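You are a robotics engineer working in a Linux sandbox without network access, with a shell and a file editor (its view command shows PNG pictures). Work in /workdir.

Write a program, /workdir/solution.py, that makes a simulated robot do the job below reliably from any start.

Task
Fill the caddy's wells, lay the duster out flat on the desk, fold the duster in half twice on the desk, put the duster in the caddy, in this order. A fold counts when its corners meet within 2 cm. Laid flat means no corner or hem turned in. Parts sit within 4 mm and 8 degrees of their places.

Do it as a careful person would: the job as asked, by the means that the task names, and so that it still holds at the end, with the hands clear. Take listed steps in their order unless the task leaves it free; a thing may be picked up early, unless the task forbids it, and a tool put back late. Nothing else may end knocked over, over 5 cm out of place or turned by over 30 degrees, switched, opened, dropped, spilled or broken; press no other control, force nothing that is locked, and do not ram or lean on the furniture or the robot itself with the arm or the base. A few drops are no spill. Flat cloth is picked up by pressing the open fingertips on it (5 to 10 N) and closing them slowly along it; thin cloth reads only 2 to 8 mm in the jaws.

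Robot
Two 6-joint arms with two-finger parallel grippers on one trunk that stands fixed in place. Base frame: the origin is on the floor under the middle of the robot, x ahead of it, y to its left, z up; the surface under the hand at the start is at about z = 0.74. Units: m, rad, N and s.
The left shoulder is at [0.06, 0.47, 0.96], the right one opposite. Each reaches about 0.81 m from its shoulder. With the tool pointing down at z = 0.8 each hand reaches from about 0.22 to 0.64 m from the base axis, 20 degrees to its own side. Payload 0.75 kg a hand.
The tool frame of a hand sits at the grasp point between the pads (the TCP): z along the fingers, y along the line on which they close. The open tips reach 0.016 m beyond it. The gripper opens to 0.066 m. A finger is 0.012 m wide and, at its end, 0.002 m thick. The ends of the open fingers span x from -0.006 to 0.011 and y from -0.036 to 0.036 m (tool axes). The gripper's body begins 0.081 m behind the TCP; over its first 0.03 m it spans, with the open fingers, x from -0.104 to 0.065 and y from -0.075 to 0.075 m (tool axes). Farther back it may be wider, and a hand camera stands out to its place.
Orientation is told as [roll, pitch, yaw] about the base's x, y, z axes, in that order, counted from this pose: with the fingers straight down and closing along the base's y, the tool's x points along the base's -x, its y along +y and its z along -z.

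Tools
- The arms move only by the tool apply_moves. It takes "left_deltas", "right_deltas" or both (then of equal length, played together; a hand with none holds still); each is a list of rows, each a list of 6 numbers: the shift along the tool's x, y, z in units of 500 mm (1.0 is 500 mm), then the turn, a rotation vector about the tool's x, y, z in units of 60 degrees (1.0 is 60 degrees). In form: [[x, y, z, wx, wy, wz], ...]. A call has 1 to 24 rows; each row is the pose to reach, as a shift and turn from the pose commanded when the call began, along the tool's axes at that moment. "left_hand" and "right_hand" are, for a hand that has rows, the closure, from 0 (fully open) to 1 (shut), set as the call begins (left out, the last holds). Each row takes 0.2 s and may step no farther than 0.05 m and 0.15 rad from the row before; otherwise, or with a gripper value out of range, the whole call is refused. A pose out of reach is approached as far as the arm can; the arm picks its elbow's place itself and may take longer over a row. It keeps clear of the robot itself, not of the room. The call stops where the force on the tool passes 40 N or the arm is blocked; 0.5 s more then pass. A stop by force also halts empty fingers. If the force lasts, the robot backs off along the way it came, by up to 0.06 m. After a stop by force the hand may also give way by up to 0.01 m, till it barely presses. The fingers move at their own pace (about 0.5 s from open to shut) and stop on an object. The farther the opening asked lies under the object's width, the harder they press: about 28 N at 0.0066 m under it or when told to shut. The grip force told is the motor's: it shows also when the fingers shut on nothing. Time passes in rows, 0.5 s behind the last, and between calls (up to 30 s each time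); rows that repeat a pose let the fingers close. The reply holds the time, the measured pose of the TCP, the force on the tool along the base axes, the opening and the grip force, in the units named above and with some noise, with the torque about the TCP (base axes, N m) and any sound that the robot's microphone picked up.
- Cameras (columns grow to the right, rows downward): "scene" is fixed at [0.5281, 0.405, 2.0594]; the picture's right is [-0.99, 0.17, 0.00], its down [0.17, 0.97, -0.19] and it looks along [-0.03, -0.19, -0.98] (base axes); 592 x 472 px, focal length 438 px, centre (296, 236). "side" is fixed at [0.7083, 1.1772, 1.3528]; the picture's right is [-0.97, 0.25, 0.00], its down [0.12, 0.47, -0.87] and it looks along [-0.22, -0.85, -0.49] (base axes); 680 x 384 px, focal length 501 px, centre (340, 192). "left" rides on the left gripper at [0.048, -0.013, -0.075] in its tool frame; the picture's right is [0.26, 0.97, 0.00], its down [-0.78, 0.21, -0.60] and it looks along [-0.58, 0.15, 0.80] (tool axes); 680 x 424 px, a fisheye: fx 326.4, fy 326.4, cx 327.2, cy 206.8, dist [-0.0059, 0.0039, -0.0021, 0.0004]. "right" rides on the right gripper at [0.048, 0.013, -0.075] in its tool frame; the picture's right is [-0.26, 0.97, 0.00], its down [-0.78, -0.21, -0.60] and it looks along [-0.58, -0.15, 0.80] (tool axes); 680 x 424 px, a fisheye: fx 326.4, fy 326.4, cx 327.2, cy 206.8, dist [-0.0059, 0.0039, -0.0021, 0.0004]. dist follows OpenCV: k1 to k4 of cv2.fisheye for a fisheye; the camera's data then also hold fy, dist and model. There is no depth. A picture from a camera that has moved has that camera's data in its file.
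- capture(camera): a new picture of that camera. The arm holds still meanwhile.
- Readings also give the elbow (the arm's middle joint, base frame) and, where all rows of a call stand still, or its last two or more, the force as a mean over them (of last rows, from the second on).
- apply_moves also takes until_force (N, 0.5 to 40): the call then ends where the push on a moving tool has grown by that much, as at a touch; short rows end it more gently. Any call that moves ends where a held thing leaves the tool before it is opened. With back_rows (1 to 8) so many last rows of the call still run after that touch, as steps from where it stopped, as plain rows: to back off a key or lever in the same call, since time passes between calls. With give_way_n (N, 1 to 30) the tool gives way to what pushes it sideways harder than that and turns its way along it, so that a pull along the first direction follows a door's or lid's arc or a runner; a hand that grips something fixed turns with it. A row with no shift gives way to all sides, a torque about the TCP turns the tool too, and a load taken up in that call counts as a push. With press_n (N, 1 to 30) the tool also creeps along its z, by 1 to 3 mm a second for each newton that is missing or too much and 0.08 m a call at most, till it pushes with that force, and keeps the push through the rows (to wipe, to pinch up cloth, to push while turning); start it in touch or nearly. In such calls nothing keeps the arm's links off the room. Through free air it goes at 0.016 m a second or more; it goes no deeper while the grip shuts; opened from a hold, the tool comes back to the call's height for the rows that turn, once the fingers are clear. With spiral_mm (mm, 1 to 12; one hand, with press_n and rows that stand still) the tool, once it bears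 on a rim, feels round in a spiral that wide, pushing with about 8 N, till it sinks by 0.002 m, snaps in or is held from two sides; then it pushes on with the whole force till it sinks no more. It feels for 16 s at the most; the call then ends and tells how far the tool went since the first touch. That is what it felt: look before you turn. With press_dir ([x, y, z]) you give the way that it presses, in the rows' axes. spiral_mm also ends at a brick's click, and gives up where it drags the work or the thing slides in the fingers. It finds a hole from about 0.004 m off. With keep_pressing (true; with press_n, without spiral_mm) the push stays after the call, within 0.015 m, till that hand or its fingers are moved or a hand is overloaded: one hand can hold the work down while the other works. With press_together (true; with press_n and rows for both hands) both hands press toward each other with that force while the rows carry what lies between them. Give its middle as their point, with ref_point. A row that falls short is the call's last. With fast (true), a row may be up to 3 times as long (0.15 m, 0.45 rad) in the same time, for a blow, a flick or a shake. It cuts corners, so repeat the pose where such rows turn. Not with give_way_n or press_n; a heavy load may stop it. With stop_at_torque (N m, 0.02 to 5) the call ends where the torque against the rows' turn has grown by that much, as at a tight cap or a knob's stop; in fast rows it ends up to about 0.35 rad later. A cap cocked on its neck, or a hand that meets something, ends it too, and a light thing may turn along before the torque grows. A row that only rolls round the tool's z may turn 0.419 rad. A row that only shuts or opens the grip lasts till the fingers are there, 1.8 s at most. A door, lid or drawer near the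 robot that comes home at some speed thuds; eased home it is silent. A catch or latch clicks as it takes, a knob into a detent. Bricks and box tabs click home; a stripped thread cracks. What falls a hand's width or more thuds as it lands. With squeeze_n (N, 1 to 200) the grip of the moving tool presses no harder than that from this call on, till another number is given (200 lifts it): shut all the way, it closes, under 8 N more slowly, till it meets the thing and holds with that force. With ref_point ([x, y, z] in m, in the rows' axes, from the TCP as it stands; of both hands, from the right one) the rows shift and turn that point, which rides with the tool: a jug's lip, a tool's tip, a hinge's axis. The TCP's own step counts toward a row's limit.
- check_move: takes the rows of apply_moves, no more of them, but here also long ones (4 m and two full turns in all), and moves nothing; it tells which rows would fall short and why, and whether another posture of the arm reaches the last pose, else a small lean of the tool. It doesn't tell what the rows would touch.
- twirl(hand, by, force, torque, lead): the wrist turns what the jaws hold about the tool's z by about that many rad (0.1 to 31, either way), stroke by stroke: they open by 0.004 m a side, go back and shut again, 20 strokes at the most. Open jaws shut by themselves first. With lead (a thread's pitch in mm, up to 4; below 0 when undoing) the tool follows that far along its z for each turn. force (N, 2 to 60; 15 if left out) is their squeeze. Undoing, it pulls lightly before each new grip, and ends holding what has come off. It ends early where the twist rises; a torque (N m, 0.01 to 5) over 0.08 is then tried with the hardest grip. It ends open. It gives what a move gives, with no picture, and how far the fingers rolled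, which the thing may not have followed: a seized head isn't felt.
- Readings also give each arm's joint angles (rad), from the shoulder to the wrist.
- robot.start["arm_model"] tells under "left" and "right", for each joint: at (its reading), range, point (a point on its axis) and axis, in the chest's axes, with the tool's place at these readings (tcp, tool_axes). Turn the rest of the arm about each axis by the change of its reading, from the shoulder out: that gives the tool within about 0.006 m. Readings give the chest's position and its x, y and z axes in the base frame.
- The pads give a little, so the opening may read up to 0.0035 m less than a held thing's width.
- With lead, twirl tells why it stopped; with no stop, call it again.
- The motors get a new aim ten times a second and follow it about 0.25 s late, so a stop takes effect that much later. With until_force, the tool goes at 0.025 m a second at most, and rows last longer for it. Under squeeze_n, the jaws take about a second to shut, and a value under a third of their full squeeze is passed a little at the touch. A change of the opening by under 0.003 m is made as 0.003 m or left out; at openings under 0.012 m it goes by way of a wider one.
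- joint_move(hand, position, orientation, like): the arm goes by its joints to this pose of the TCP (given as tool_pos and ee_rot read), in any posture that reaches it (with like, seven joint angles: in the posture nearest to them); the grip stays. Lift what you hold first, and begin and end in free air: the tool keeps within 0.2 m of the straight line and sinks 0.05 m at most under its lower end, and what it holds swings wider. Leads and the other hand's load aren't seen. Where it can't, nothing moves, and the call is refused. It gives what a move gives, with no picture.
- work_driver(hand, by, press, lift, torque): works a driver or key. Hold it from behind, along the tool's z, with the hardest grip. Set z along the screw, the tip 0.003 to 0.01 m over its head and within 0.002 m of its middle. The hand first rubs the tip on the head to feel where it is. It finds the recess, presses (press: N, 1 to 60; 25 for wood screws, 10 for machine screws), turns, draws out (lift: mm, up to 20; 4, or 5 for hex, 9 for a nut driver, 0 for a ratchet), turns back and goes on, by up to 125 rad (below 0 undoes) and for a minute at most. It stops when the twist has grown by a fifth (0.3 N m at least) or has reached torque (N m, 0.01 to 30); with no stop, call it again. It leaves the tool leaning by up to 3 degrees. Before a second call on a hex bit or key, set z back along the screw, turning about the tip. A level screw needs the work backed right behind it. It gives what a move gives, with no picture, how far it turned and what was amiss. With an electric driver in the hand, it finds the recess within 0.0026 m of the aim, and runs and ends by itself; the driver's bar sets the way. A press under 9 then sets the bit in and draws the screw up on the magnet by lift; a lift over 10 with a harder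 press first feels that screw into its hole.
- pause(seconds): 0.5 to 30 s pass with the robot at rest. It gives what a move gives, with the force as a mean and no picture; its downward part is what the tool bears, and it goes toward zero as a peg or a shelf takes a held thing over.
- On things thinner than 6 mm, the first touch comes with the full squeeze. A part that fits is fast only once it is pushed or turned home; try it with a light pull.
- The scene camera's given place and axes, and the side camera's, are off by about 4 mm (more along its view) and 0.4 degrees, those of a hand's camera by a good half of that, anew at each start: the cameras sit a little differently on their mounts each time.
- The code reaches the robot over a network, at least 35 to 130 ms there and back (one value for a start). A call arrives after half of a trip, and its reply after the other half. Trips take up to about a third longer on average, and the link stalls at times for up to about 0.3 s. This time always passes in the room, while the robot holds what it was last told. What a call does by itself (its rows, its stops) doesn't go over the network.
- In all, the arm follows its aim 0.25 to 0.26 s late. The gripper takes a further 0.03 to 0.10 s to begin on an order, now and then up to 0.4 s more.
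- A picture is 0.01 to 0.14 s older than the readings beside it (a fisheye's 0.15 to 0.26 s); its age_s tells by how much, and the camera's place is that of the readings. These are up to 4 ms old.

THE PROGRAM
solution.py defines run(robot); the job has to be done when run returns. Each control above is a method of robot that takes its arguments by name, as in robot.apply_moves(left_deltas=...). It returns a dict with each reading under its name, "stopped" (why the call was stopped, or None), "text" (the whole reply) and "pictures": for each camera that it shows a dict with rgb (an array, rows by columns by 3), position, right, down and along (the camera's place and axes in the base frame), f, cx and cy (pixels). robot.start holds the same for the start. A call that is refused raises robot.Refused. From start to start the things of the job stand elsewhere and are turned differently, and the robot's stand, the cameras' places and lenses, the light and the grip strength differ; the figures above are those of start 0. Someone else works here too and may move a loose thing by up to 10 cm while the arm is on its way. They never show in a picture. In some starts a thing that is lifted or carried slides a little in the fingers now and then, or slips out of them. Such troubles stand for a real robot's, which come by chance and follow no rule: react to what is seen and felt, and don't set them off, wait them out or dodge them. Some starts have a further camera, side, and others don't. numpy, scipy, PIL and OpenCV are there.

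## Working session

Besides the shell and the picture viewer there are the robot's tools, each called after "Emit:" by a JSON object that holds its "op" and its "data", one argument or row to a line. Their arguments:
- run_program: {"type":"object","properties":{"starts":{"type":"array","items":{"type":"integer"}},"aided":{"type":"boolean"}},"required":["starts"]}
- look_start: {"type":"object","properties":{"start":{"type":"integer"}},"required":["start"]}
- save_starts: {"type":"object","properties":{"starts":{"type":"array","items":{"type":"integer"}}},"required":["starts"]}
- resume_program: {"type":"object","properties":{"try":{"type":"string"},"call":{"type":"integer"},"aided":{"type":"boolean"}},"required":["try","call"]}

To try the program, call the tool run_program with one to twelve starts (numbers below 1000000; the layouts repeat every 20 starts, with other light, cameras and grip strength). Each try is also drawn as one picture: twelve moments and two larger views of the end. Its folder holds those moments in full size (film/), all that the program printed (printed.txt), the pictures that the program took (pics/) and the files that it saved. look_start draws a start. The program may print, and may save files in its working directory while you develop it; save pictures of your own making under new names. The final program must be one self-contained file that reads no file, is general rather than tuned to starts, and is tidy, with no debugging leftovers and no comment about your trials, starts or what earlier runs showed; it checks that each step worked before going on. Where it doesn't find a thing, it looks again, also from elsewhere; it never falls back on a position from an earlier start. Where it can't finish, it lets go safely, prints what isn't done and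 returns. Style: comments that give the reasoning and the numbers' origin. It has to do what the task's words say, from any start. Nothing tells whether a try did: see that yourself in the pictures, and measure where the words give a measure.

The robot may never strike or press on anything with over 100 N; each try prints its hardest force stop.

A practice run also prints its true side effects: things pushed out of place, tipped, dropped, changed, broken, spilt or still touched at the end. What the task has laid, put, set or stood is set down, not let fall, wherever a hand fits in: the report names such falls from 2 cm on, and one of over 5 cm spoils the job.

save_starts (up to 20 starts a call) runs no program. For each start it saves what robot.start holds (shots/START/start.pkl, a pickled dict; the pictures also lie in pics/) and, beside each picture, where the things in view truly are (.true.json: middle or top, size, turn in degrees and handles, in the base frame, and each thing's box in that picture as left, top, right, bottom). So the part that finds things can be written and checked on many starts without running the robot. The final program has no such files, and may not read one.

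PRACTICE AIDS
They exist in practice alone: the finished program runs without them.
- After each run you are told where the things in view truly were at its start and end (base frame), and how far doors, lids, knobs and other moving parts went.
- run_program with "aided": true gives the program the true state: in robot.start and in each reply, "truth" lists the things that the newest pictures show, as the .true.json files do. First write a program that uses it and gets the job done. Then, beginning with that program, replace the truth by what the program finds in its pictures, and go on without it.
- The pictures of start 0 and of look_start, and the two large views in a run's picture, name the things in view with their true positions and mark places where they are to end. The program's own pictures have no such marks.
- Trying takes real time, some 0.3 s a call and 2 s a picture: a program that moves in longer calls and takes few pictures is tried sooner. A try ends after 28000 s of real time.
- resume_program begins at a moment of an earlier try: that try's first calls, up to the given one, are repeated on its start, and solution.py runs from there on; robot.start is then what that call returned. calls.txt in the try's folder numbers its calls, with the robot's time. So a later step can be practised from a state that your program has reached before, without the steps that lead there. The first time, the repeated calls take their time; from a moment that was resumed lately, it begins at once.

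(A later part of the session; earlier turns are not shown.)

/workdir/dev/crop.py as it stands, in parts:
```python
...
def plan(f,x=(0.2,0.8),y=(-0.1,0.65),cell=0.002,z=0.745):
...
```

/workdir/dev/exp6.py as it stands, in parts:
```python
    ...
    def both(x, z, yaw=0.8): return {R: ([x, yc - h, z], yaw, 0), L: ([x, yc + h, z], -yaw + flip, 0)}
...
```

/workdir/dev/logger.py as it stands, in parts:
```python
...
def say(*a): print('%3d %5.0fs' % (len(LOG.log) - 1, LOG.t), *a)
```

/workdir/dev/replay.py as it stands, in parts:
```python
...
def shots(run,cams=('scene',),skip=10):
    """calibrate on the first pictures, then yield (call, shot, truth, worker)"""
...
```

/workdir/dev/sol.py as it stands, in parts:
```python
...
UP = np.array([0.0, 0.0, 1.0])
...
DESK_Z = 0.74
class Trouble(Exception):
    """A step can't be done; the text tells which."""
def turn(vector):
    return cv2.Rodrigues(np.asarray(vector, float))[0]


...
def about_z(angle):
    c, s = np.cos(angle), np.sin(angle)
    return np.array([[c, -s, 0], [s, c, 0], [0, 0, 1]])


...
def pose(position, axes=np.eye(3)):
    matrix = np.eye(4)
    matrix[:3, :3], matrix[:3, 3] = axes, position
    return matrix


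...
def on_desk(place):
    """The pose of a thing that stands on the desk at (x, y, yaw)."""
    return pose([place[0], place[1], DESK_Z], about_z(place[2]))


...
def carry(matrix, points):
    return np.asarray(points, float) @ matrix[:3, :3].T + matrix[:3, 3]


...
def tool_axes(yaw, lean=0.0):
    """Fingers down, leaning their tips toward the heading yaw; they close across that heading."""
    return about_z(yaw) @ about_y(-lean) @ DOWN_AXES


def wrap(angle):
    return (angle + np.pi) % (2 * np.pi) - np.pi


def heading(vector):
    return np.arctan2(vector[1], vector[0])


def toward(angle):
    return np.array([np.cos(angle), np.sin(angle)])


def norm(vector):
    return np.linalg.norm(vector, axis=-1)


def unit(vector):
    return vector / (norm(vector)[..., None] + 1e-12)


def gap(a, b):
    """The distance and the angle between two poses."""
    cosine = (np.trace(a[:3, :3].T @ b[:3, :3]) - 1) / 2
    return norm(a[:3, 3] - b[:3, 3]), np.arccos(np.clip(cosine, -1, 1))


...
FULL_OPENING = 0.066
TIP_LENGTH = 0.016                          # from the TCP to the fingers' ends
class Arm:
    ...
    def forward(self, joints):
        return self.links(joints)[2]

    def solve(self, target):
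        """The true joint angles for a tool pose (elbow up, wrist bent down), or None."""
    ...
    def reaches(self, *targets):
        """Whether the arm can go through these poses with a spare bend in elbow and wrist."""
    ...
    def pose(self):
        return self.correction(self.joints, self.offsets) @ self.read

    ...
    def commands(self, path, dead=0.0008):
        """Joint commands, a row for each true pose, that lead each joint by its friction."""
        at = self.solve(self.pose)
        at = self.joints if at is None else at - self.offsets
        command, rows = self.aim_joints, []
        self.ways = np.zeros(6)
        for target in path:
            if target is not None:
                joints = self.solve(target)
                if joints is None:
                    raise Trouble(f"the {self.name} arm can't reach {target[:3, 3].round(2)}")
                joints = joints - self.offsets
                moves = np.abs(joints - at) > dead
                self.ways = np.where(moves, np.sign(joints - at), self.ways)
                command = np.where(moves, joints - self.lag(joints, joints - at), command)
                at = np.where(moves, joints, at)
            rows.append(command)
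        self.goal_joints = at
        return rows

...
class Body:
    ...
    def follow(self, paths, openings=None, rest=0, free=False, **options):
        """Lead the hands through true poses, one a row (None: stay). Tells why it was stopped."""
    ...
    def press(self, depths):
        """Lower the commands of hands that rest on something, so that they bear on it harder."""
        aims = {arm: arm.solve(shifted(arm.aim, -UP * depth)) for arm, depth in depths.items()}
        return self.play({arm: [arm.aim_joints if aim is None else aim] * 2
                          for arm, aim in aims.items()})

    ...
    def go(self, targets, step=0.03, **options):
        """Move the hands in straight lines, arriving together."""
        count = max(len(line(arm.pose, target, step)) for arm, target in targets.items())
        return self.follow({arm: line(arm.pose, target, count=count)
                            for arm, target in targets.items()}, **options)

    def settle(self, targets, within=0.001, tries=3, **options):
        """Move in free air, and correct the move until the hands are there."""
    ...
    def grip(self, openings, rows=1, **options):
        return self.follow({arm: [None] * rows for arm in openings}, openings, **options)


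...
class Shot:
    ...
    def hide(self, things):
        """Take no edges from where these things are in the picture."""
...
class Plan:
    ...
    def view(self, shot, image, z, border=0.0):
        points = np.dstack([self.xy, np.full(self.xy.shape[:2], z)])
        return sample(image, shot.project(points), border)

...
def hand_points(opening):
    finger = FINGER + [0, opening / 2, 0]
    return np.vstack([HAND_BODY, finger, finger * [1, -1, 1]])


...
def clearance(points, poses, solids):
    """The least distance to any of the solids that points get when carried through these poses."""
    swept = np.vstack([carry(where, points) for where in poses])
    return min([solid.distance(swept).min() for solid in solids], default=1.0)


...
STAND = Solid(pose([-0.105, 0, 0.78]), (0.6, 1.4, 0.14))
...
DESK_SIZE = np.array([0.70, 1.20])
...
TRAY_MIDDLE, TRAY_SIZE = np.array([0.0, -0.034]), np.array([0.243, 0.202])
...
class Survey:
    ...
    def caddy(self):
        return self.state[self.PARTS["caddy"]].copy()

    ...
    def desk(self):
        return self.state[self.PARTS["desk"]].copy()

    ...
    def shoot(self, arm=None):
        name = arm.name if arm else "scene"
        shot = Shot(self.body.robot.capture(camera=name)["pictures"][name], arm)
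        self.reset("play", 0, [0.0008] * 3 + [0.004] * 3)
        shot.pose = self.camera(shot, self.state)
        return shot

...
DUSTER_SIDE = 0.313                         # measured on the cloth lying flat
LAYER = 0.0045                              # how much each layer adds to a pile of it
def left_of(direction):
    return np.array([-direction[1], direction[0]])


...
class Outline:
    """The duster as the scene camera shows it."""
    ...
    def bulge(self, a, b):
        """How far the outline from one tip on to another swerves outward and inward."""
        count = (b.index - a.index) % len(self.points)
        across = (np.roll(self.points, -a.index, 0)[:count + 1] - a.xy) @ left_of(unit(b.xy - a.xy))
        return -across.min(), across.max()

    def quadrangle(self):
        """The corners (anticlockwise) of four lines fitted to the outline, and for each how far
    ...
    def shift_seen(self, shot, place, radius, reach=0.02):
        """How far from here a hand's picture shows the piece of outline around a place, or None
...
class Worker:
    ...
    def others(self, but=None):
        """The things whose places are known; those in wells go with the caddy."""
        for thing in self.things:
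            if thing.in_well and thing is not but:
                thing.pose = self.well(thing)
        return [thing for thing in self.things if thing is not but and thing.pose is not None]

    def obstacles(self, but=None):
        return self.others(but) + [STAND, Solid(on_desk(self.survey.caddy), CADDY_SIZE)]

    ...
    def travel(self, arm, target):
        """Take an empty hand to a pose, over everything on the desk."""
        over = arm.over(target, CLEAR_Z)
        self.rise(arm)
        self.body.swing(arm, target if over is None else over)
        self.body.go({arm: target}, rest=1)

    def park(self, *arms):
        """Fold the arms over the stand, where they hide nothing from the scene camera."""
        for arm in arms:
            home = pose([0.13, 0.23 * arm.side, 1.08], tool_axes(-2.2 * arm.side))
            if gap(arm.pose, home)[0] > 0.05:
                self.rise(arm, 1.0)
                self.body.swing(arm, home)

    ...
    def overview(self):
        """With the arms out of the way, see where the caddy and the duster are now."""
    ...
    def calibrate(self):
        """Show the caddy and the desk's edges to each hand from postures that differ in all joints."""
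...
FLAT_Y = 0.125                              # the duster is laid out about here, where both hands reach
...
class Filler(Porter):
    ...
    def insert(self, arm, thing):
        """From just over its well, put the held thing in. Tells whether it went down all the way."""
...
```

View /workdir/dev/a.png

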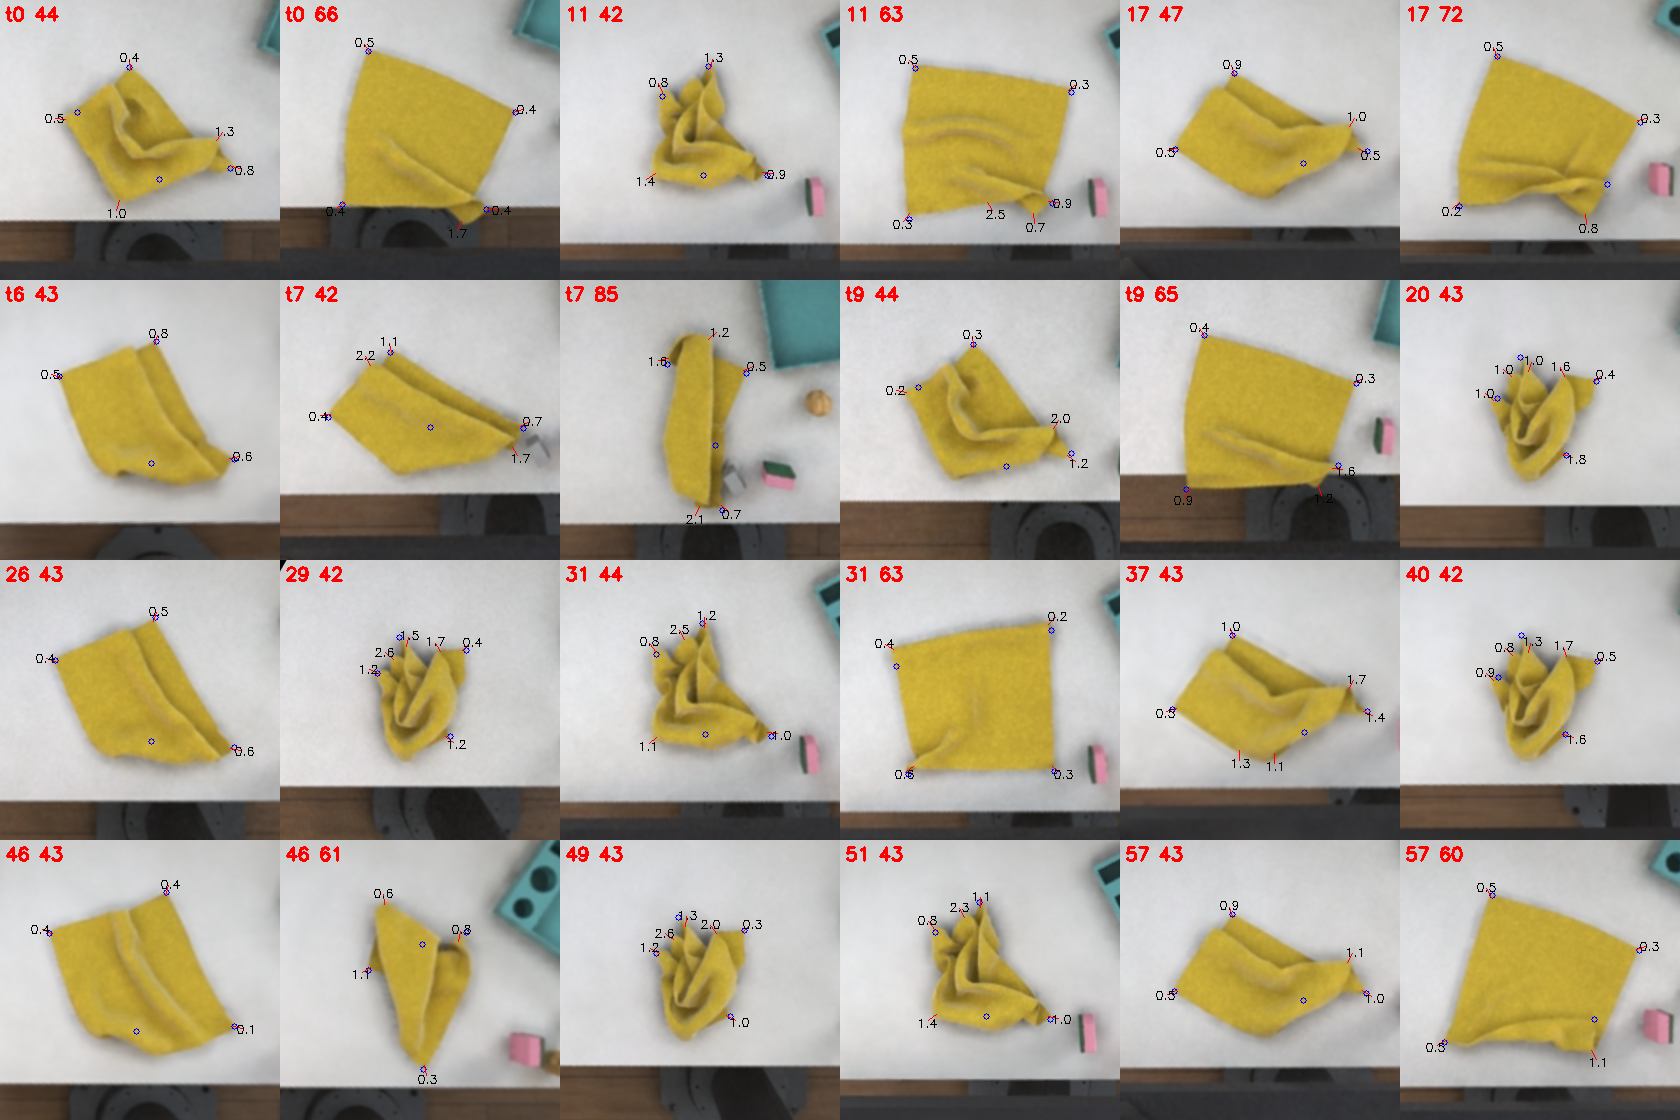

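```bash
cd /workdir && cat > src/70_pinch.py <<'E'
# ---------------------------------------------------------------------------------------------
# Holding cloth. A hand's state is told as a key: its fingertips' x, y and height over the desk,
# its yaw, and the level rotation vector by which it is swung from hanging straight down.
# ---------------------------------------------------------------------------------------------
TIP = np.array([0.0025, 0, TIP_LENGTH])     # the middle of the fingers' ends, which are 17 mm long
INSET = 0.015                               # a pinch is this far inside the hems
HOVER = pose(-UP * 0.07)                    # from here a hand's camera sees the hem sharply


def hand_at(key):
    axes = turn([*key[4:], 0]) @ tool_axes(key[3])
    return pose(key[:3] + UP * (DESK_Z + 0.0085 * abs(axes[2, 0])) - axes @ TIP, axes)


def key_of(hand):
    swing = unit(np.cross(hand[:3, 2], UP)) * np.arccos(np.clip(-hand[2, 2], -1, 1))
    tip = carry(hand, TIP) - UP * (DESK_Z + 0.0085 * abs(hand[2, 0]))
    return np.r_[tip, heading(-turn(-swing) @ hand[:3, 0]), swing[:2]]


class Pinch:
    """One finger bears on the cloth, the other on the desk beside it. As they close, the outer one
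    scoops up all layers; with both on the cloth, only the top one would come."""

    def __init__(self, arm, spot, inward, layers, yaw, lean):
        self.arm, self.inward, self.opening = arm, inward, 0.043 + 0.003 * layers
        self.inner = spot + (0.013 + 0.003 * layers) * inward       # where that finger bears
        roll = np.arcsin(layers * LAYER / self.opening)             # so that both touch
        self.axes = turn(np.r_[-left_of(inward), 0] * roll) @ tool_axes(yaw, lean)

    def hand(self, height):
        tips = np.r_[self.inner - self.inward * self.opening / 2, height]
        return hand_at(np.r_[tips, key_of(pose((0, 0, 0), self.axes))[3:]])


class Pincher(Porter):
    def plan_pinch(self, arm, spot, ways, layers, ahead=None):
        """The best (cost, Pinch) at a spot, of the ways (cost, heading into the cloth) to close.
        With ahead, the hand has to face that way."""
        best, solids = (np.inf, None), self.obstacles()
        for (extra, way), side in itertools.product(ways, (-1, 1)):
            yaw = way + side * np.pi / 2
            if ahead is not None and toward(yaw) @ ahead <= 0:
                continue
            for lean in np.arange(0, 0.86, 0.05):
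                pinch = Pinch(arm, spot, toward(way), layers, yaw, lean)
                hands = [pinch.hand(0) @ HOVER, pinch.hand(0.02), pinch.hand(0), pinch.hand(-0.025)]
                outer = pinch.inner - pinch.opening * pinch.inward - self.survey.desk[:2]
                if arm.reaches(*hands) and np.all(np.abs(outer) < DESK_SIZE / 2 - 0.008):
                    room = clearance(hand_points(pinch.opening), hands[:3], solids)
                    cost = extra + lean + 0.1 * arm.solve(hands[2])[5] ** 2 + max(0.025 - room, 0) * 40
                    if room > 0.008 and cost < best[0]:
                        best = cost, pinch
                    if room > 0.025:
                        break
        return best

    def plan_corner(self, arm, corner, inward, layers, ahead=None, best_way=None):
        """A corner can be taken from any side between its two hems' normals."""
        ways = heading(inward) + np.linspace(-np.pi / 4, np.pi / 4, 5)
        costs = 0.5 * np.abs(wrap(ways - heading(inward if best_way is None else best_way)))
        return self.plan_pinch(arm, corner + np.sqrt(2) * INSET * inward, list(zip(costs, ways)), layers, ahead)

    def look_closely(self, arm, place):
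        """How far the outline at a place is from where the scene camera saw it, as this hand has it."""
        shot = self.survey.shoot(arm)
        shot.hide(self.others())
        return self.cloth.shift_seen(shot, place, 0.04)

    def take(self, *pinches):
        """Pinch the cloth. Tells whether each hand holds it; if not, none does."""
        self.body.grip({pinch.arm: pinch.opening for pinch in pinches})
        for pinch in pinches:
            self.travel(pinch.arm, pinch.hand(0) @ HOVER)
            pinch.shift = self.look_closely(pinch.arm, pinch.inner - 0.02 * pinch.inward)
            if pinch.shift is None:
                return False
            pinch.inner = pinch.inner + pinch.shift
            if pinch.arm.solve(pinch.hand(-0.02)) is None:
                return False
        self.body.settle({pinch.arm: pinch.hand(0.024) for pinch in pinches}, 0.003, 2)
        # An arm yields by about 4.5 mm/N at 1 m from its shoulder. With its friction, the 5 to
        # 10 N that are needed read as 11 N.
        soft = {p.arm: 0.0045 * norm(p.inner - p.arm.shoulder[:2]) ** 2 for p in pinches}
        self.body.go({p.arm: p.hand(0.006 - 5 * soft[p.arm]) for p in pinches}, step=0.008, rest=1)
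        for _ in range(4):
            if any(abs(arm.force[2] - 11) > 2.5 for arm in soft):
                self.body.press({arm: np.clip((11 - arm.force[2]) * soft[arm], -0.006, 0.01) for arm in soft})
        self.pressed(pinches)
        for _ in range(3):                  # the robot may stop the fingers as they rub on the desk
            if not self.body.grip({arm: 0 for arm in soft}, rows=3, squeeze_n=60) or max(
                    arm.width for arm in soft) < 0.015:
                break
            self.body.press({arm: np.clip((11 - arm.force[2]) * soft[arm], -0.006, 0.015) for arm in soft})
        if self.holding(soft):
            return True
        self.let_go(soft)
        return False

    def pressed(self, pinches):
        pass

    @staticmethod
    def holding(arms):
        """One layer reads about 2.5 mm, shut empty fingers 0."""
        return all(0.0008 < arm.width < 0.025 for arm in arms)

    def cloth_ways(self, keys, starts, step):
        """The poses through keys (x, y, height, yaw) for each arm, all reaching them together.
        Where an arm is too short, its hand swings outward."""
        tracks = {}
        for arm in keys:
            track = np.vstack([key_of(starts[arm])] + [np.r_[key, 0, 0] for key in keys[arm]])
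            out = np.array([heading(key[:2] - arm.shoulder[:2]) for key in track])
            track[:, 3] = out + wrap(track[:, 3] - out)
            track[1:, 3] = np.clip(track[1:, 3], out[1:] - 2.6, out[1:] + 2.6)
            tracks[arm] = track
        steps = np.abs(np.diff(list(tracks.values()), axis=1))
        marks = np.r_[0, np.cumsum(np.maximum(norm(steps[..., :3]) / step, norm(steps[..., 3:]) / 0.12).max(0) + 1e-6)]
        rows, ways = np.linspace(0, marks[-1], int(marks[-1]) + 2)[1:], {}
        for arm, track in tracks.items():
            track = np.array([np.interp(rows, marks, column) for column in track.T]).T
            outward = np.array([[0, 0, 0, 0, *-left_of(unit(key[:2] - arm.shoulder[:2]))] for key in track])
            needs = [next((swing for swing in np.arange(0, 1.6, 0.04) if arm.reaches(hand_at(key + swing * out))), None)
                     for key, out in zip(track, outward)]
            if None in needs:
                return None
            needs = (np.array(needs) - 0.07 * np.abs(rows[:, None] - rows)).max(1)
            ways[arm] = [hand_at(key) for key in track + needs[:, None] * outward]
            if any(arm.solve(hand) is None for hand in ways[arm]):
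                return None
        return ways

    def lead(self, keys, step=0.025, rest=1):
        """Take held cloth through keys. Tells whether it got there with the cloth still held."""
        ways = self.cloth_ways(keys, {arm: arm.pose for arm in keys}, step)
        for _ in range(3 if ways else 0):
            stopped = self.body.follow(ways, rest=rest)
            if not stopped or "force" in stopped or not self.holding(keys):
                return not stopped and self.holding(keys)
            # The robot takes thin cloth that settles in the jaws for lost, and stops.
            row = np.argmin(sum(norm(np.array(way)[:, :3, 3] - arm.pose[:3, 3]) for arm, way in ways.items()))
            ways = {arm: way[row:] for arm, way in ways.items()}
        return False

    def let_go(self, arms, away=(0, 0)):
        """Open a little and rise, drawing away so that the pinched flap sinks outward."""
        self.body.grip({arm: min(arm.width + 0.026, FULL_OPENING) for arm in arms})
        keys = {arm: [key_of(arm.pose)[:4] + [*away, 0.04, 0], key_of(arm.pose)[:4] + [*away, 0.09, 0]] for arm in arms}
        self.body.follow(self.cloth_ways(keys, {arm: arm.pose for arm in arms}, 0.025)
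                         or {arm: [arm.pose] for arm in arms})

    def give_up(self, arms):
        """Bring down what may still be held, clear of the caddy, and let it go."""
        for arm in arms:
            x, y, height, yaw = key_of(arm.pose)[:4]
            if self.holding([arm]) and height > 0.03:
                for other in arms:
                    if other is not arm and not self.holding([other]):
                        self.park(other)
                spot = [0.38, FLAT_Y + 0.12 * arm.side]
                self.lead({arm: [[0.55, spot[1], height, yaw], [*spot, 0.012, yaw]]})
            self.let_go([arm])


E
cat > src/75_duster.py <<'E'
# ---------------------------------------------------------------------------------------------
# Spreading, folding and stowing the duster
# ---------------------------------------------------------------------------------------------
# A fold's arc, as (part of the way, height). It stays inside the circle about the crease, so the
# lower layer isn't pulled along. From its fourth point the corner to be met is in view.
FOLD_ARC = ((0.03, 0.03), (0.2, 0.09), (0.5, 0.115), (0.72, 0.09), (0.9, 0.05), (1, 0.022), (1, 0.008))


class Folder(Pincher):
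    over, at = (0.0, 0.0), 0.5

    @property
    def near_x(self):
        """The flat duster's near hem: on the desk, and with room for a hand before the stand."""
        return max(self.survey.desk[0] - DESK_SIZE[0] / 2 + 0.008, 0.29)

    def see_duster(self, layers=1):
        for _ in range(3):
            self.cloth = Outline(self.overview(), DESK_Z + layers * LAYER)
            if self.cloth.found:
                return
        raise Trouble("the duster isn't to be seen")

    def rectangle_seen(self):
        """The duster's corners, from near right on anticlockwise, if its outline has four clean ones."""
        corners, short = self.cloth.quadrangle()
        if corners is None or short.max() > 0.02:
            return None
        return np.roll(corners, -np.argmin(corners.sum(1)), 0)

    def lies_flat(self):
        corners = self.rectangle_seen()
        return (corners is not None and self.cloth.area > 0.95 * DUSTER_SIDE ** 2
                and self.cloth.quadrangle()[1].max() < 0.012
                and np.abs(norm(corners - np.roll(corners, 1, 0)) - DUSTER_SIDE).max() < 0.012)

    def hems(self):
        """(doubt, tip, next tip) for the stretches of the outline that may be a hem from corner to corner."""
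        found = []
        for a, b in itertools.permutations(self.cloth.tips, 2):
            outward, inward = self.cloth.bulge(a, b)
            length = norm(b.xy - a.xy)
            if 0.22 < length < DUSTER_SIDE + 0.02 and outward < 0.035:
                found.append((a.flaw + b.flaw + max(0.3 - length, 0) / 0.05 + (outward + inward) / 0.025, a, b))
        return found

    def plan_lift(self, most_doubt):
        """Pinches for the right and the left hand at the two ends of a hem, or None."""
        best = (np.inf, None)
        for doubt, *tips in self.hems():
            right, left = sorted(tips, key=lambda tip: tip.xy[1])
            if doubt < most_doubt and left.xy[1] - right.xy[1] > 0.1:
                across = left_of(unit(tips[1].xy - tips[0].xy))
                plans = [self.plan_corner(arm, tip.xy, tip.inward, 1, other.xy - tip.xy, across)
                         for arm, tip, other in ((self.right, right, left), (self.left, left, right))]
                cost = doubt + 0.5 * (plans[0][0] + plans[1][0])
                if cost < best[0]:
                    best = cost, [pinch for _, pinch in plans]
        return best[1]

    def lift_and_lay(self, pinches):
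        """Hang the duster up by a hem, and draw it toward the robot as it comes down on the desk."""
        if not self.take(*pinches):
            return
        arms, half = self.body.arms, DUSTER_SIDE / 2 - INSET - 0.005

        def keys(*marks):
            return {arm: [[x, FLAT_Y + arm.side * half, height, -arm.side * np.pi / 2] for x, height in marks]
                    for arm in arms}

        lift, end = keys((0.5, 0.3), (0.58, 0.34), (0.66, 0.32)), self.near_x + 2 * INSET
        for arm in arms:
            lift[arm].insert(0, key_of(arm.pose)[:4] + [0, 0, 0.08, 0])
        if self.lead(lift, 0.035, rest=3) and self.lead(
                keys((0.6, 0.265), (0.45, 0.12), (end + 0.04, 0.035), (end, 0.01)), 0.03):
            self.let_go(arms, (-0.015, 0))
        else:
            self.give_up(arms)

    def drag_corner(self, tried):
        """Pull a tip away from the heap, which draws a hem straight. The best place to pull it to
        is where the right hand can take it."""
        goals = np.array([[self.near_x + 0.07, FLAT_Y - 0.15], [0.42, 0.5], [0.62, 0.3]])
        options = []
        for tip, (k, goal) in itertools.product(self.cloth.tips, enumerate(goals)):
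            outward = unit(tip.xy - self.cloth.middle)
            pull = min((goal - tip.xy) @ outward, 0.25)
            again = sum(norm(tip.xy - before) < 0.03 for before in tried)
            if pull > 0.03:
                options.append((0.6 * tip.flaw - 8 * pull + (k > 0) + 0.7 * again, tip, goal))
        for _, tip, goal in sorted(options, key=lambda option: option[0]):
            _, pinch = min((self.plan_corner(arm, tip.xy, tip.inward, 1) for arm in self.body.arms
                            if norm(goal - arm.shoulder[:2]) < 0.68), key=lambda plan: plan[0])
            if pinch:
                tried.append(tip.xy)
                if self.take(pinch):
                    x, y, _, yaw = key_of(pinch.arm.pose)[:4]
                    end = yaw + wrap(heading(tip.xy - goal) - heading(tip.inward))
                    self.lead({pinch.arm: [[x, y, 0.035, yaw], [*goal, 0.03, end], [*goal, 0.008, end]]})
                    self.let_go([pinch.arm], 0.015 * unit(goal - tip.xy))
                return
        raise Trouble("no hand can take hold of the duster")

    def spread(self):
        tried = []
        for _ in range(16):
            self.see_duster()
            if self.lies_flat() and self.plan_first_fold():
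                return
            pinches = self.plan_lift(4.2 + 0.4 * len(tried))
            if pinches:
                self.lift_and_lay(pinches)
            else:
                self.drag_corner(tried)
        raise Trouble("the duster doesn't lie flat")

    def plan_first_fold(self):
        """(pinch, corner, corner to be met) for each hand: the far hem comes to the near one."""
        near_right, far_right, far_left, near_left = self.rectangle_seen()
        moves = []
        for arm, corner, other, goal in ((self.right, far_right, far_left, near_right),
                                         (self.left, far_left, far_right, near_left)):
            inward = unit(unit(other - corner) + unit(goal - corner))
            moves.append((self.plan_corner(arm, corner, inward, 1, other - corner, goal - corner)[1], corner, goal))
        return moves if all(move[0] for move in moves) else None

    def plan_second_fold(self):
        """One hand takes the middle of the left end to the right one; only it reaches both."""
        near_right, far_right, far_left, near_left = self.rectangle_seen()
        inward = unit(near_right - near_left)
        spot = near_left + self.at * (far_left - near_left) + INSET * inward
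        pinch = self.plan_pinch(self.left, spot, [(0, heading(inward))], 2)[1]
        return [(pinch, near_left, near_right)] if pinch else None

    def fold(self, moves, layers):
        """Tells whether the cloth was laid over."""
        if not self.take(*(move[0] for move in moves)):
            return False
        arms, shifts = [move[0].arm for move in moves], np.zeros((len(moves), 2))
        starts = [key_of(arm.pose) for arm in arms]

        def keys(arc):
            found = {}
            for (pinch, corner, goal), start, shift in zip(moves, starts, shifts):
                way = unit(goal - corner)
                held = pinch.inner - pinch.shift - corner       # from the corner, and so mirrored
                end = goal + shift + held + (self.over[layers - 1] - 2 * held @ way) * way
                turn_by = 2 * wrap(2 * (heading(way) + np.pi / 2 - start[3])) / 2
                found[pinch.arm] = [[*(start[:2] + part * (end - start[:2])), height + (layers - 1) * LAYER,
                                     start[3] + part * turn_by] for part, height in arc]
            return found

        done = self.lead(keys(FOLD_ARC[:4]))
        for k, (pinch, _, goal) in enumerate(moves if done else []):
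            shift = self.look_closely(pinch.arm, goal)
            self.saw(pinch, goal, shift)
            shifts[k] = 0 if shift is None else shift
        if done and self.lead(keys(FOLD_ARC[4:]), 0.015):
            self.laid()
            self.let_go(arms, 0.015 * unit(moves[0][2] - moves[0][1]))
            return True
        self.give_up(arms)
        return False

    def saw(self, *args):
        pass

    def laid(self):
        pass

    def plan_stow(self, corners):
        """The right hand takes all four corners in one pinch, so that they stay together. It lets
        the opposite tip down in the tray and draws the corners along the tray's diagonal."""
        arm, diagonal = self.right, unit(corners[2] - corners[0])
        _, pinch = self.plan_corner(arm, corners[0], diagonal, 4)
        if pinch is None:
            return None
        best, solids = (np.inf, None), self.others() + [STAND]
        middle = carry(on_desk(self.survey.caddy), [*TRAY_MIDDLE, 0])[:2]
        reach = (corners.mean(0) - pinch.inner) @ diagonal
        for way in self.survey.caddy[2] + np.pi / 4 + np.arange(4) * np.pi / 2:
            yaw = key_of(pinch.hand(0))[3] + way - heading(diagonal)
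            end = middle - about_z(way - heading(diagonal))[:2, :2] @ (corners.mean(0) - pinch.inner)
            keys = [[*(end + toward(way) * along), height, yaw]
                    for along, height in ((0.17, 0.24), (0.16, 0.19), (0.09, 0.11), (0.025, 0.045), (0, 0.025))]
            start = hand_at(np.r_[keys[0], 0, 0])
            ways = self.cloth_ways({arm: keys}, {arm: start}, 0.02)
            if ways:
                room = clearance(hand_points(0.035), ways[arm][3:], solids)
                last = ways[arm][-1]
                cost = np.arccos(-last[2, 2]) + 0.3 * np.arccos(-ways[arm][2][2, 2]) + max(0.03 - room, 0) * 40 + 0.1 * arm.solve(last)[5] ** 2
                if room > 0.008 and cost < best[0] and abs(wrap(yaw - heading(end - arm.shoulder[:2]))) < 2.6:
                    best = cost, (pinch, keys, way)
        return best[1]

    def stow(self, plan):
        pinch, keys, way = plan
        arm = pinch.arm
        if not self.take(pinch):
            return False
        x, y, _, yaw = key_of(arm.pose)[:4]
        inward = 0.06 * unit(self.cloth.middle - [x, y])
        high = 0.35                         # its tip then passes over the bottle
        if self.lead({arm: [[x, y, 0.03, yaw], [*([x, y] + inward), 0.15, yaw], [*([x, y] + inward), high, yaw],
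                            [*keys[0][:2], high, keys[0][3]], keys[0]]}, 0.03, rest=3):
            self.laid()
            if self.lead({arm: keys[1:]}, 0.015):
                self.laid()
                self.let_go([arm])
                return True
        self.give_up([arm])
        return False


E
cat > dev/exp10.py <<'E'
import hashlib
def variant_of(table, salt=0):
    return table[int(hashlib.md5(np.asarray(LOG.start['pictures']['scene']['rgb']).tobytes() + bytes([salt])).hexdigest(), 16) % len(table)]
def mm(*vs): return ' '.join('(%s)' % ','.join('%d' % round(x * 1000) for x in v) for v in vs)
def K(): return np.array(LOG.T['duster']['own_corners'])
class Tr:
    notes = []
    def note(self, *a): self.notes.append(' '.join(map(str, a)))
    def tell(self, *a): say(*a, *self.notes); self.notes.clear()
    def pressed(self, ps):
        if any(abs(p.arm.force[2] - 11) > 3 for p in ps): self.note('fz', [round(p.arm.force[2]) for p in ps])
    def take(self, *ps):
        ok = super().take(*ps)
        self.note('%s' % ('' if ok else 'MISS'), *['%s%d/w%.1f%s' % (p.arm.name[0], np.degrees(np.arccos(-p.axes[2, 2])), p.arm.width * 1000, '' if getattr(p, 'shift', None) is not None else '/noshift') for p in ps]); return ok
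    def give_up(self, arms): self.note('GIVEUP', [round(a.width * 1000, 1) for a in arms]); super().give_up(arms)
    def drag_corner(self, tried): self.note('[drag'); super().drag_corner(tried)
    def lift_and_lay(self, ps): self.note('[lift'); super().lift_and_lay(ps)
    def lies_flat(self): self.note('%.2f]' % LOG.T['duster']['lies_open']); return super().lies_flat()
    def saw(self, pinch, goal, shift): self.note('sh', None if shift is None else mm(shift))
    def laid(self):
        for c in ('left', 'right', 'scene', 'side'):
            if c in LOG.start['pictures']: LOG.capture(camera=c)
    def sides(self):
        c = self.rectangle_seen(); return None if c is None else mm(norm(c - np.roll(c, -1, 0)))
class F(Tr, Folder): pass
def cloth_job(w):
    w.spread(); w.tell('flat', w.sides(), 'at', mm(w.rectangle_seen()[0]))
    k = K(); I = [norm(k[:, :2] - c).argmin() for c in w.rectangle_seen()]
    if not w.fold(w.plan_first_fold(), 1): return w.tell('fold1 failed')
    w.see_duster(2); k = K()[I]; w.tell('fold1', mm(k[1] - k[0], k[2] - k[3]), w.sides())
    if not w.fold(w.plan_second_fold(), 2): return w.tell('fold2 failed')
    w.see_duster(4); k = K()[I]; w.tell('fold2', mm(*(k[[1, 2, 3]] - k[0])), w.sides())
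    ok = w.stow(w.plan_stow(w.rectangle_seen()))
    w.overview(); k = K()[I]; w.tell('stow', ok, mm(*(k[[1, 2, 3]] - k[0])), 'top', LOG.T['duster']['top_z'])
def run(robot):
    w = F(robot); w.calibrate(); w.at = variant_of([0.5, 0.35]); print('at', w.at)
    cloth_job(w)
E
python3 dev/build.py dev/exp10.py; cat dev/build.py; cd dev; cat > t_dry.py <<'E'
# dry run of the cloth planning on logged pictures
from replay import *
for run in sys.argv[1:]:
    for i,shot,T,w0 in shots(run):
        if sol.gap(w0.left.pose,sol.pose([.13,.23,1.08]))[0]>.06: continue
        w=sol.Folder.__new__(sol.Folder); w.__dict__=w0.__dict__; w.cloth=sol.Outline(shot); op=T['duster']['lies_open']
        p=w.plan_lift(9); K=np.array(T['duster']['own_corners'])[:,:2]
        out=[run,i,op,w.lies_flat(),[round(h[0],1) for h in w.hems()],p and [(int(sol.norm(K-q.inner).argmin()),int(sol.norm(K-q.inner).min()*1000),int(np.degrees(np.arccos(-q.axes[2,2])))) for q in p]]
        if w.lies_flat(): m=w.plan_first_fold(); out.append(m and [(int(np.degrees(np.arccos(-q.axes[2,2]))),int(np.degrees(sol.heading(q.inward)))) for q,_,_ in m]); print(*out); break
        print(*out)
E
python3 t_dry.py $(cd ../runs; ls -d 006* 007_start{26,31,37,51})
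```

```text
import sys,glob
src=''.join(open(f).read() for f in sorted(glob.glob('/workdir/src/*.py')))
open('/workdir/dev/sol.py','w').write(src.rstrip()+'\n')
if len(sys.argv)>1:
    src+='\n'+open('/workdir/dev/logger.py').read()+''.join('\n'+open(f).read() for f in sys.argv[1:])+'\nrun=logged(run)\n'
open('/workdir/solution.py','w').write(src.rstrip()+'\n')
compile(src,'solution.py','exec')
006_start0 31 0.28 False [] None
006_start0 44 0.47 False [np.float64(2.9), np.float64(4.4), np.float64(3.9)] [(3, 33, 5), (0, 40, 6)]
006_start0 66 0.82 False [np.float64(1.4), np.float64(1.7), np.float64(2.3), np.float64(4.4)] [(2, 38, 5), (1, 37, 5)]
006_start0 94 0.55 False [np.float64(0.6), np.float64(0.9)] [(2, 18, 5), (0, 40, 12)]
006_start0 113 0.32 False [] None
006_start11 31 0.23 False [] None
006_start11 42 0.32 False [np.float64(5.1)] [(3, 42, 5), (0, 42, 18)]
006_start11 63 0.82 False [np.float64(2.7), np.float64(3.3), np.float64(1.2), np.float64(1.8), np.float64(3.7), np.float64(3.4)] [(2, 36, 18), (1, 32, 5)]
006_start11 86 0.51 False [np.float64(1.1), np.float64(0.6)] [(3, 116, 5), (1, 104, 5)]
006_start11 102 0.3 False [] None
006_start17 32 0.28 False [] None
006_start17 47 0.52 False [np.float64(2.7), np.float64(3.7)] [(3, 52, 5), (0, 38, 5)]
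006_start17 72 0.76 False [np.float64(1.3), np.float64(1.5), np.float64(3.6)] [(2, 38, 5), (1, 38, 8)]
006_start17 96 0.51 False [np.float64(1.3), np.float64(0.9)] [(2, 117, 5), (1, 102, 5)]
006_start17 118 0.23 False [] None
006_start6 31 0.29 False [] None
006_start6 43 0.61 False [np.float64(2.8)] [(3, 45, 5), (0, 41, 20)]
006_start6 63 0.98 False [np.float64(1.2), np.float64(1.2), np.float64(1.0), np.float64(0.9)] [(2, 45, 29), (1, 37, 5)]
006_start6 84 0.51 False [np.float64(1.4), np.float64(0.9)] [(3, 115, 5), (1, 106, 5)]
006_start6 100 0.29 False [] None
006_start7 31 0.31 False [] None
006_start7 42 0.55 False [np.float64(2.1)] [(3, 39, 5), (0, 35, 5)]
006_start7 85 0.38 False [np.float64(2.8)] None
006_start7 104 0.38 False [np.float64(2.7)] None
006_start7 122 0.31 False [np.float64(4.7)] None
006_start9 31 0.29 False [] None
006_start9 44 0.48 False [np.float64(2.5), np.float64(4.6)] [(3, 40, 5), (0, 40, 15)]
006_start9 65 0.82 False [np.float64(1.0), np.float64(2.2), np.float64(3.5), np.float64(3.9)] [(2, 38, 10), (1, 37, 6)]
006_start9 83 0.45 False [np.float64(1.0)] [(2, 39, 8), (1, 38, 6)]
006_start9 101 0.24 False [] None
007_start26 32 0.29 False [] None
007_start26 43 0.63 False [np.float64(1.4)] [(3, 42, 5), (0, 43, 23)]
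007_start26 61 0.98 False [np.float64(1.0), np.float64(1.2), np.float64(1.0), np.float64(1.2)] [(2, 47, 31), (1, 39, 5)]
007_start26 113 0.59 False [np.float64(1.2)] [(3, 35, 31), (1, 37, 5)]
007_start26 127 0.33 False [] None
007_start26 142 0.27 False [] None
007_start31 32 0.23 False [] None
007_start31 44 0.35 False [np.float64(4.6), np.float64(4.6)] [(3, 44, 5), (2, 84, 5)]
007_start31 63 0.83 False [np.float64(0.9), np.float64(1.0), np.float64(2.7), np.float64(1.6)] [(2, 36, 34), (1, 15, 5)]
007_start31 79 0.72 False [np.float64(2.3), np.float64(2.2), np.float64(0.9)] [(2, 30, 12), (1, 32, 5)]
007_start31 96 0.68 False [np.float64(2.0), np.float64(1.4), np.float64(2.6)] [(2, 39, 37), (1, 31, 5)]
007_start31 115 0.32 False [np.float64(2.8), np.float64(2.2)] [(2, 37, 20), (0, 35, 5)]
007_start31 151 0.32 False [np.float64(2.8), np.float64(2.3)] [(2, 37, 20), (0, 35, 5)]
007_start37 31 0.28 False [] None
007_start37 43 0.53 False [np.float64(3.5), np.float64(4.4), np.float64(5.2)] [(3, 43, 5), (0, 39, 5)]
007_start37 61 0.98 False [np.float64(0.7), np.float64(1.2), np.float64(1.0), np.float64(1.0)] [(2, 37, 18), (1, 38, 8)]
007_start37 83 0.51 False [np.float64(1.3), np.float64(0.8)] [(2, 111, 5), (1, 107, 5)]
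007_start37 98 0.32 False [np.float64(4.9)] [(2, 33, 18), (1, 59, 5)]
007_start37 113 0.23 False [] None
007_start51 32 0.23 False [] None
007_start51 43 0.35 False [np.float64(4.1), np.float64(4.9)] [(3, 38, 5), (0, 46, 12)]
007_start51 61 0.97 False [np.float64(0.6), np.float64(1.1), np.float64(1.1), np.float64(0.7)] [(3, 45, 5), (0, 44, 5)]
007_start51 87 0.99 True [np.float64(0.9), np.float64(1.1), np.float64(1.0), np.float64(1.0)] [(2, 38, 26), (1, 32, 6)] [(29, 133), (8, 178)]
```

```bash
cd /workdir/dev; python3 t_outline.py $(cd ../runs; ls -d 006_start6 007_start{26,37,51} 005*) | cut -c1-200 | awk '$3>0.9'
```

```text
005_start5 101 0.92 area 0.916 sides [321. 263. 289. 319.] short [ 2.  1.  9. 13.] err [[-3, -9], [0, -13], [-3, -7], [-15, -31]]
005_start5 117 0.98 area 0.981 sides [300. 299. 319. 316.] short [6. 2. 7. 5.] err [[-1, -7], [0, -6], [-11, -5], [-1, -7]]
006_start6 63 0.98 area 0.983 sides [298. 314. 315. 308.] short [5. 6. 8. 2.] err [[-4, 7], [-4, -4], [-2, -5], [-2, -2]]
007_start26 61 0.98 area 0.982 sides [301. 307. 317. 306.] short [4. 6. 7. 3.] err [[-5, 1], [0, -5], [0, -5], [-10, -1]]
007_start37 61 0.98 area 0.970 sides [300. 303. 313. 310.] short [1. 7. 8. 4.] err [[-2, 5], [-4, -1], [-8, -2], [-12, 1]]
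007_start51 61 0.97 area 0.966 sides [300. 305. 315. 301.] short [1. 7. 6. 2.] err [[-8, 3], [-10, 0], [-9, 0], [-17, -3]]
007_start51 87 0.99 area 1.000 sides [310. 310. 311. 312.] short [1. 6. 5. 3.] err [[-9, 1], [-9, 0], [-11, -5], [-11, 1]]
```

```bash
cd /workdir && python3 - <<'E'
p='src/75_duster.py'; s=open(p).read()
s=s.replace("- DUSTER_SIDE).max() < 0.012)","- DUSTER_SIDE).max() < 0.02)")
s=s.replace('''                if cost < best[0]:
                    best = cost, [pinch for _, pinch in plans]
        return best[1]

    def lift_and_lay(self, pinches):
        """Hang the duster up by a hem, and draw it toward the robot as it comes down on the desk."""
        if not self.take(*pinches):
            return
        arms, half = self.body.arms, DUSTER_SIDE / 2 - INSET - 0.005
''','''                if cost < best[0]:
                    # The blurred tips lie about 3 mm inside the true corners.
                    insets = (plans[0][1].inner - right.xy - plans[1][1].inner + left.xy) @ unit(left.xy - right.xy)
                    best = cost, ([pinch for _, pinch in plans], DUSTER_SIDE - insets - 0.006)
        return best[1]

    def lift_and_lay(self, pinches, span):
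        """Hang the duster up by a hem, and draw it toward the robot as it comes down on the desk."""
        if not self.take(*pinches):
            return
        arms, half = self.body.arms, span / 2
''')
s=s.replace('''            pinches = self.plan_lift(4.2 + 0.4 * len(tried))
            if pinches:
                self.lift_and_lay(pinches)''','''            plan = self.plan_lift(4.2 + 0.4 * len(tried))
            if plan:
                self.lift_and_lay(*plan)''')
open(p,'w').write(s)
p='dev/exp10.py'; s=open(p).read()
s=s.replace("def lift_and_lay(self, ps): self.note('[lift'); super().lift_and_lay(ps)","def lift_and_lay(self, ps, span): self.note('[lift'); super().lift_and_lay(ps, span)")
open(p,'w').write(s)
E
python3 dev/build.py dev/exp10.py; cd dev; cat > fake.py <<'E'
# a kinematic stand-in robot, to catch exceptions and unreachable poses without the simulator
from replay import *
from scipy.spatial.transform import Rotation
def patch(w):
    b=w.body
    def play(commands,openings=None,**k):
        for a,rows in commands.items():
            a.aim_joints=rows[-1]; a.aim=a.forward(rows[-1]); a.joints=getattr(a,'goal_joints',rows[-1]); a.read=a.forward(a.joints); a.force=np.array([0,0,11.])
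            if openings and a in openings: a.width=max(openings[a],.003)
    def swing(a,t): play({a:a.commands([t])})
    b.play=play; b.swing=swing; w.look_closely=lambda *a: np.zeros(2); w.give_up=lambda a: print('GIVEUP')
E
cat > t_dry2.py <<'E'
from fake import *
for run in sys.argv[1:]:
    for i,shot,T,w0 in shots(run):
        if sol.gap(w0.left.pose,sol.pose([.13,.23,1.08]))[0]>.06: continue
        w=sol.Folder.__new__(sol.Folder); w.__dict__=dict(w0.__dict__); w.cloth=sol.Outline(shot); op=T['duster']['lies_open']; patch(w)
        c=w.rectangle_seen()
        if w.lies_flat(): print(i,'fold1',w.fold(w.plan_first_fold(),1))
        elif c is not None and .45<op<.55:
            print(i,'fold2',w.fold(w.plan_second_fold(),2)); c[2:]=(c[2:]+c[1::-1])/2; c-=c[0]-[.3,-.03]; w.cloth.middle=c.mean(0); p=w.plan_stow(c); print('stow',p and w.stow(p))
        elif w.plan_lift(4.2): print(i,'lift',w.lift_and_lay(*w.plan_lift(4.2)))
        else: t=[]; w.drag_corner(t); print(i,'drag',t,sol.key_of(w.left.pose))
E
python3 t_dry2.py 006_start6 006_start11 007_start37 007_start51
```

```text
31 drag [array([0.489, 0.098])] [ 0.349 -0.035  0.098 -0.808 -0.    -0.   ]
43 lift None
63 fold1 True
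84 fold2 True
stow True
100 drag [array([0.426, 0.112])] [0.42  0.515 0.098 2.683 0.    0.   ]
31 drag [array([0.42 , 0.177])] [ 0.42   0.515  0.098  2.683 -0.    -0.   ]
42 drag [array([0.508, 0.184])] [ 0.631  0.311  0.098 -0.771 -0.011 -0.039]
63 lift None
86 fold2 True
stow True
102 drag [array([0.405, 0.086])] [ 0.421  0.515  0.098 -0.035  0.    -0.   ]
31 drag [array([0.38 , 0.199])] [ 0.359 -0.04   0.098 -0.091  0.     0.   ]
43 lift None
61 fold1 True
83 fold2 True
stow True
98 drag [array([0.523, 0.162])] [0.416 0.514 0.098 0.296 0.    0.   ]Traceback (most recent call last):
  File "/workdir/dev/t_dry2.py", line 11, in <module>
    else: t=[]; w.drag_corner(t); print(i,'drag',t,sol.key_of(w.left.pose))
                ~~~~~~~~~~~~~^^^
  File "/workdir/dev/sol.py", line 1925, in drag_corner
    raise Trouble("no hand can take hold of the duster")
sol.Trouble: no hand can take hold of the duster
```

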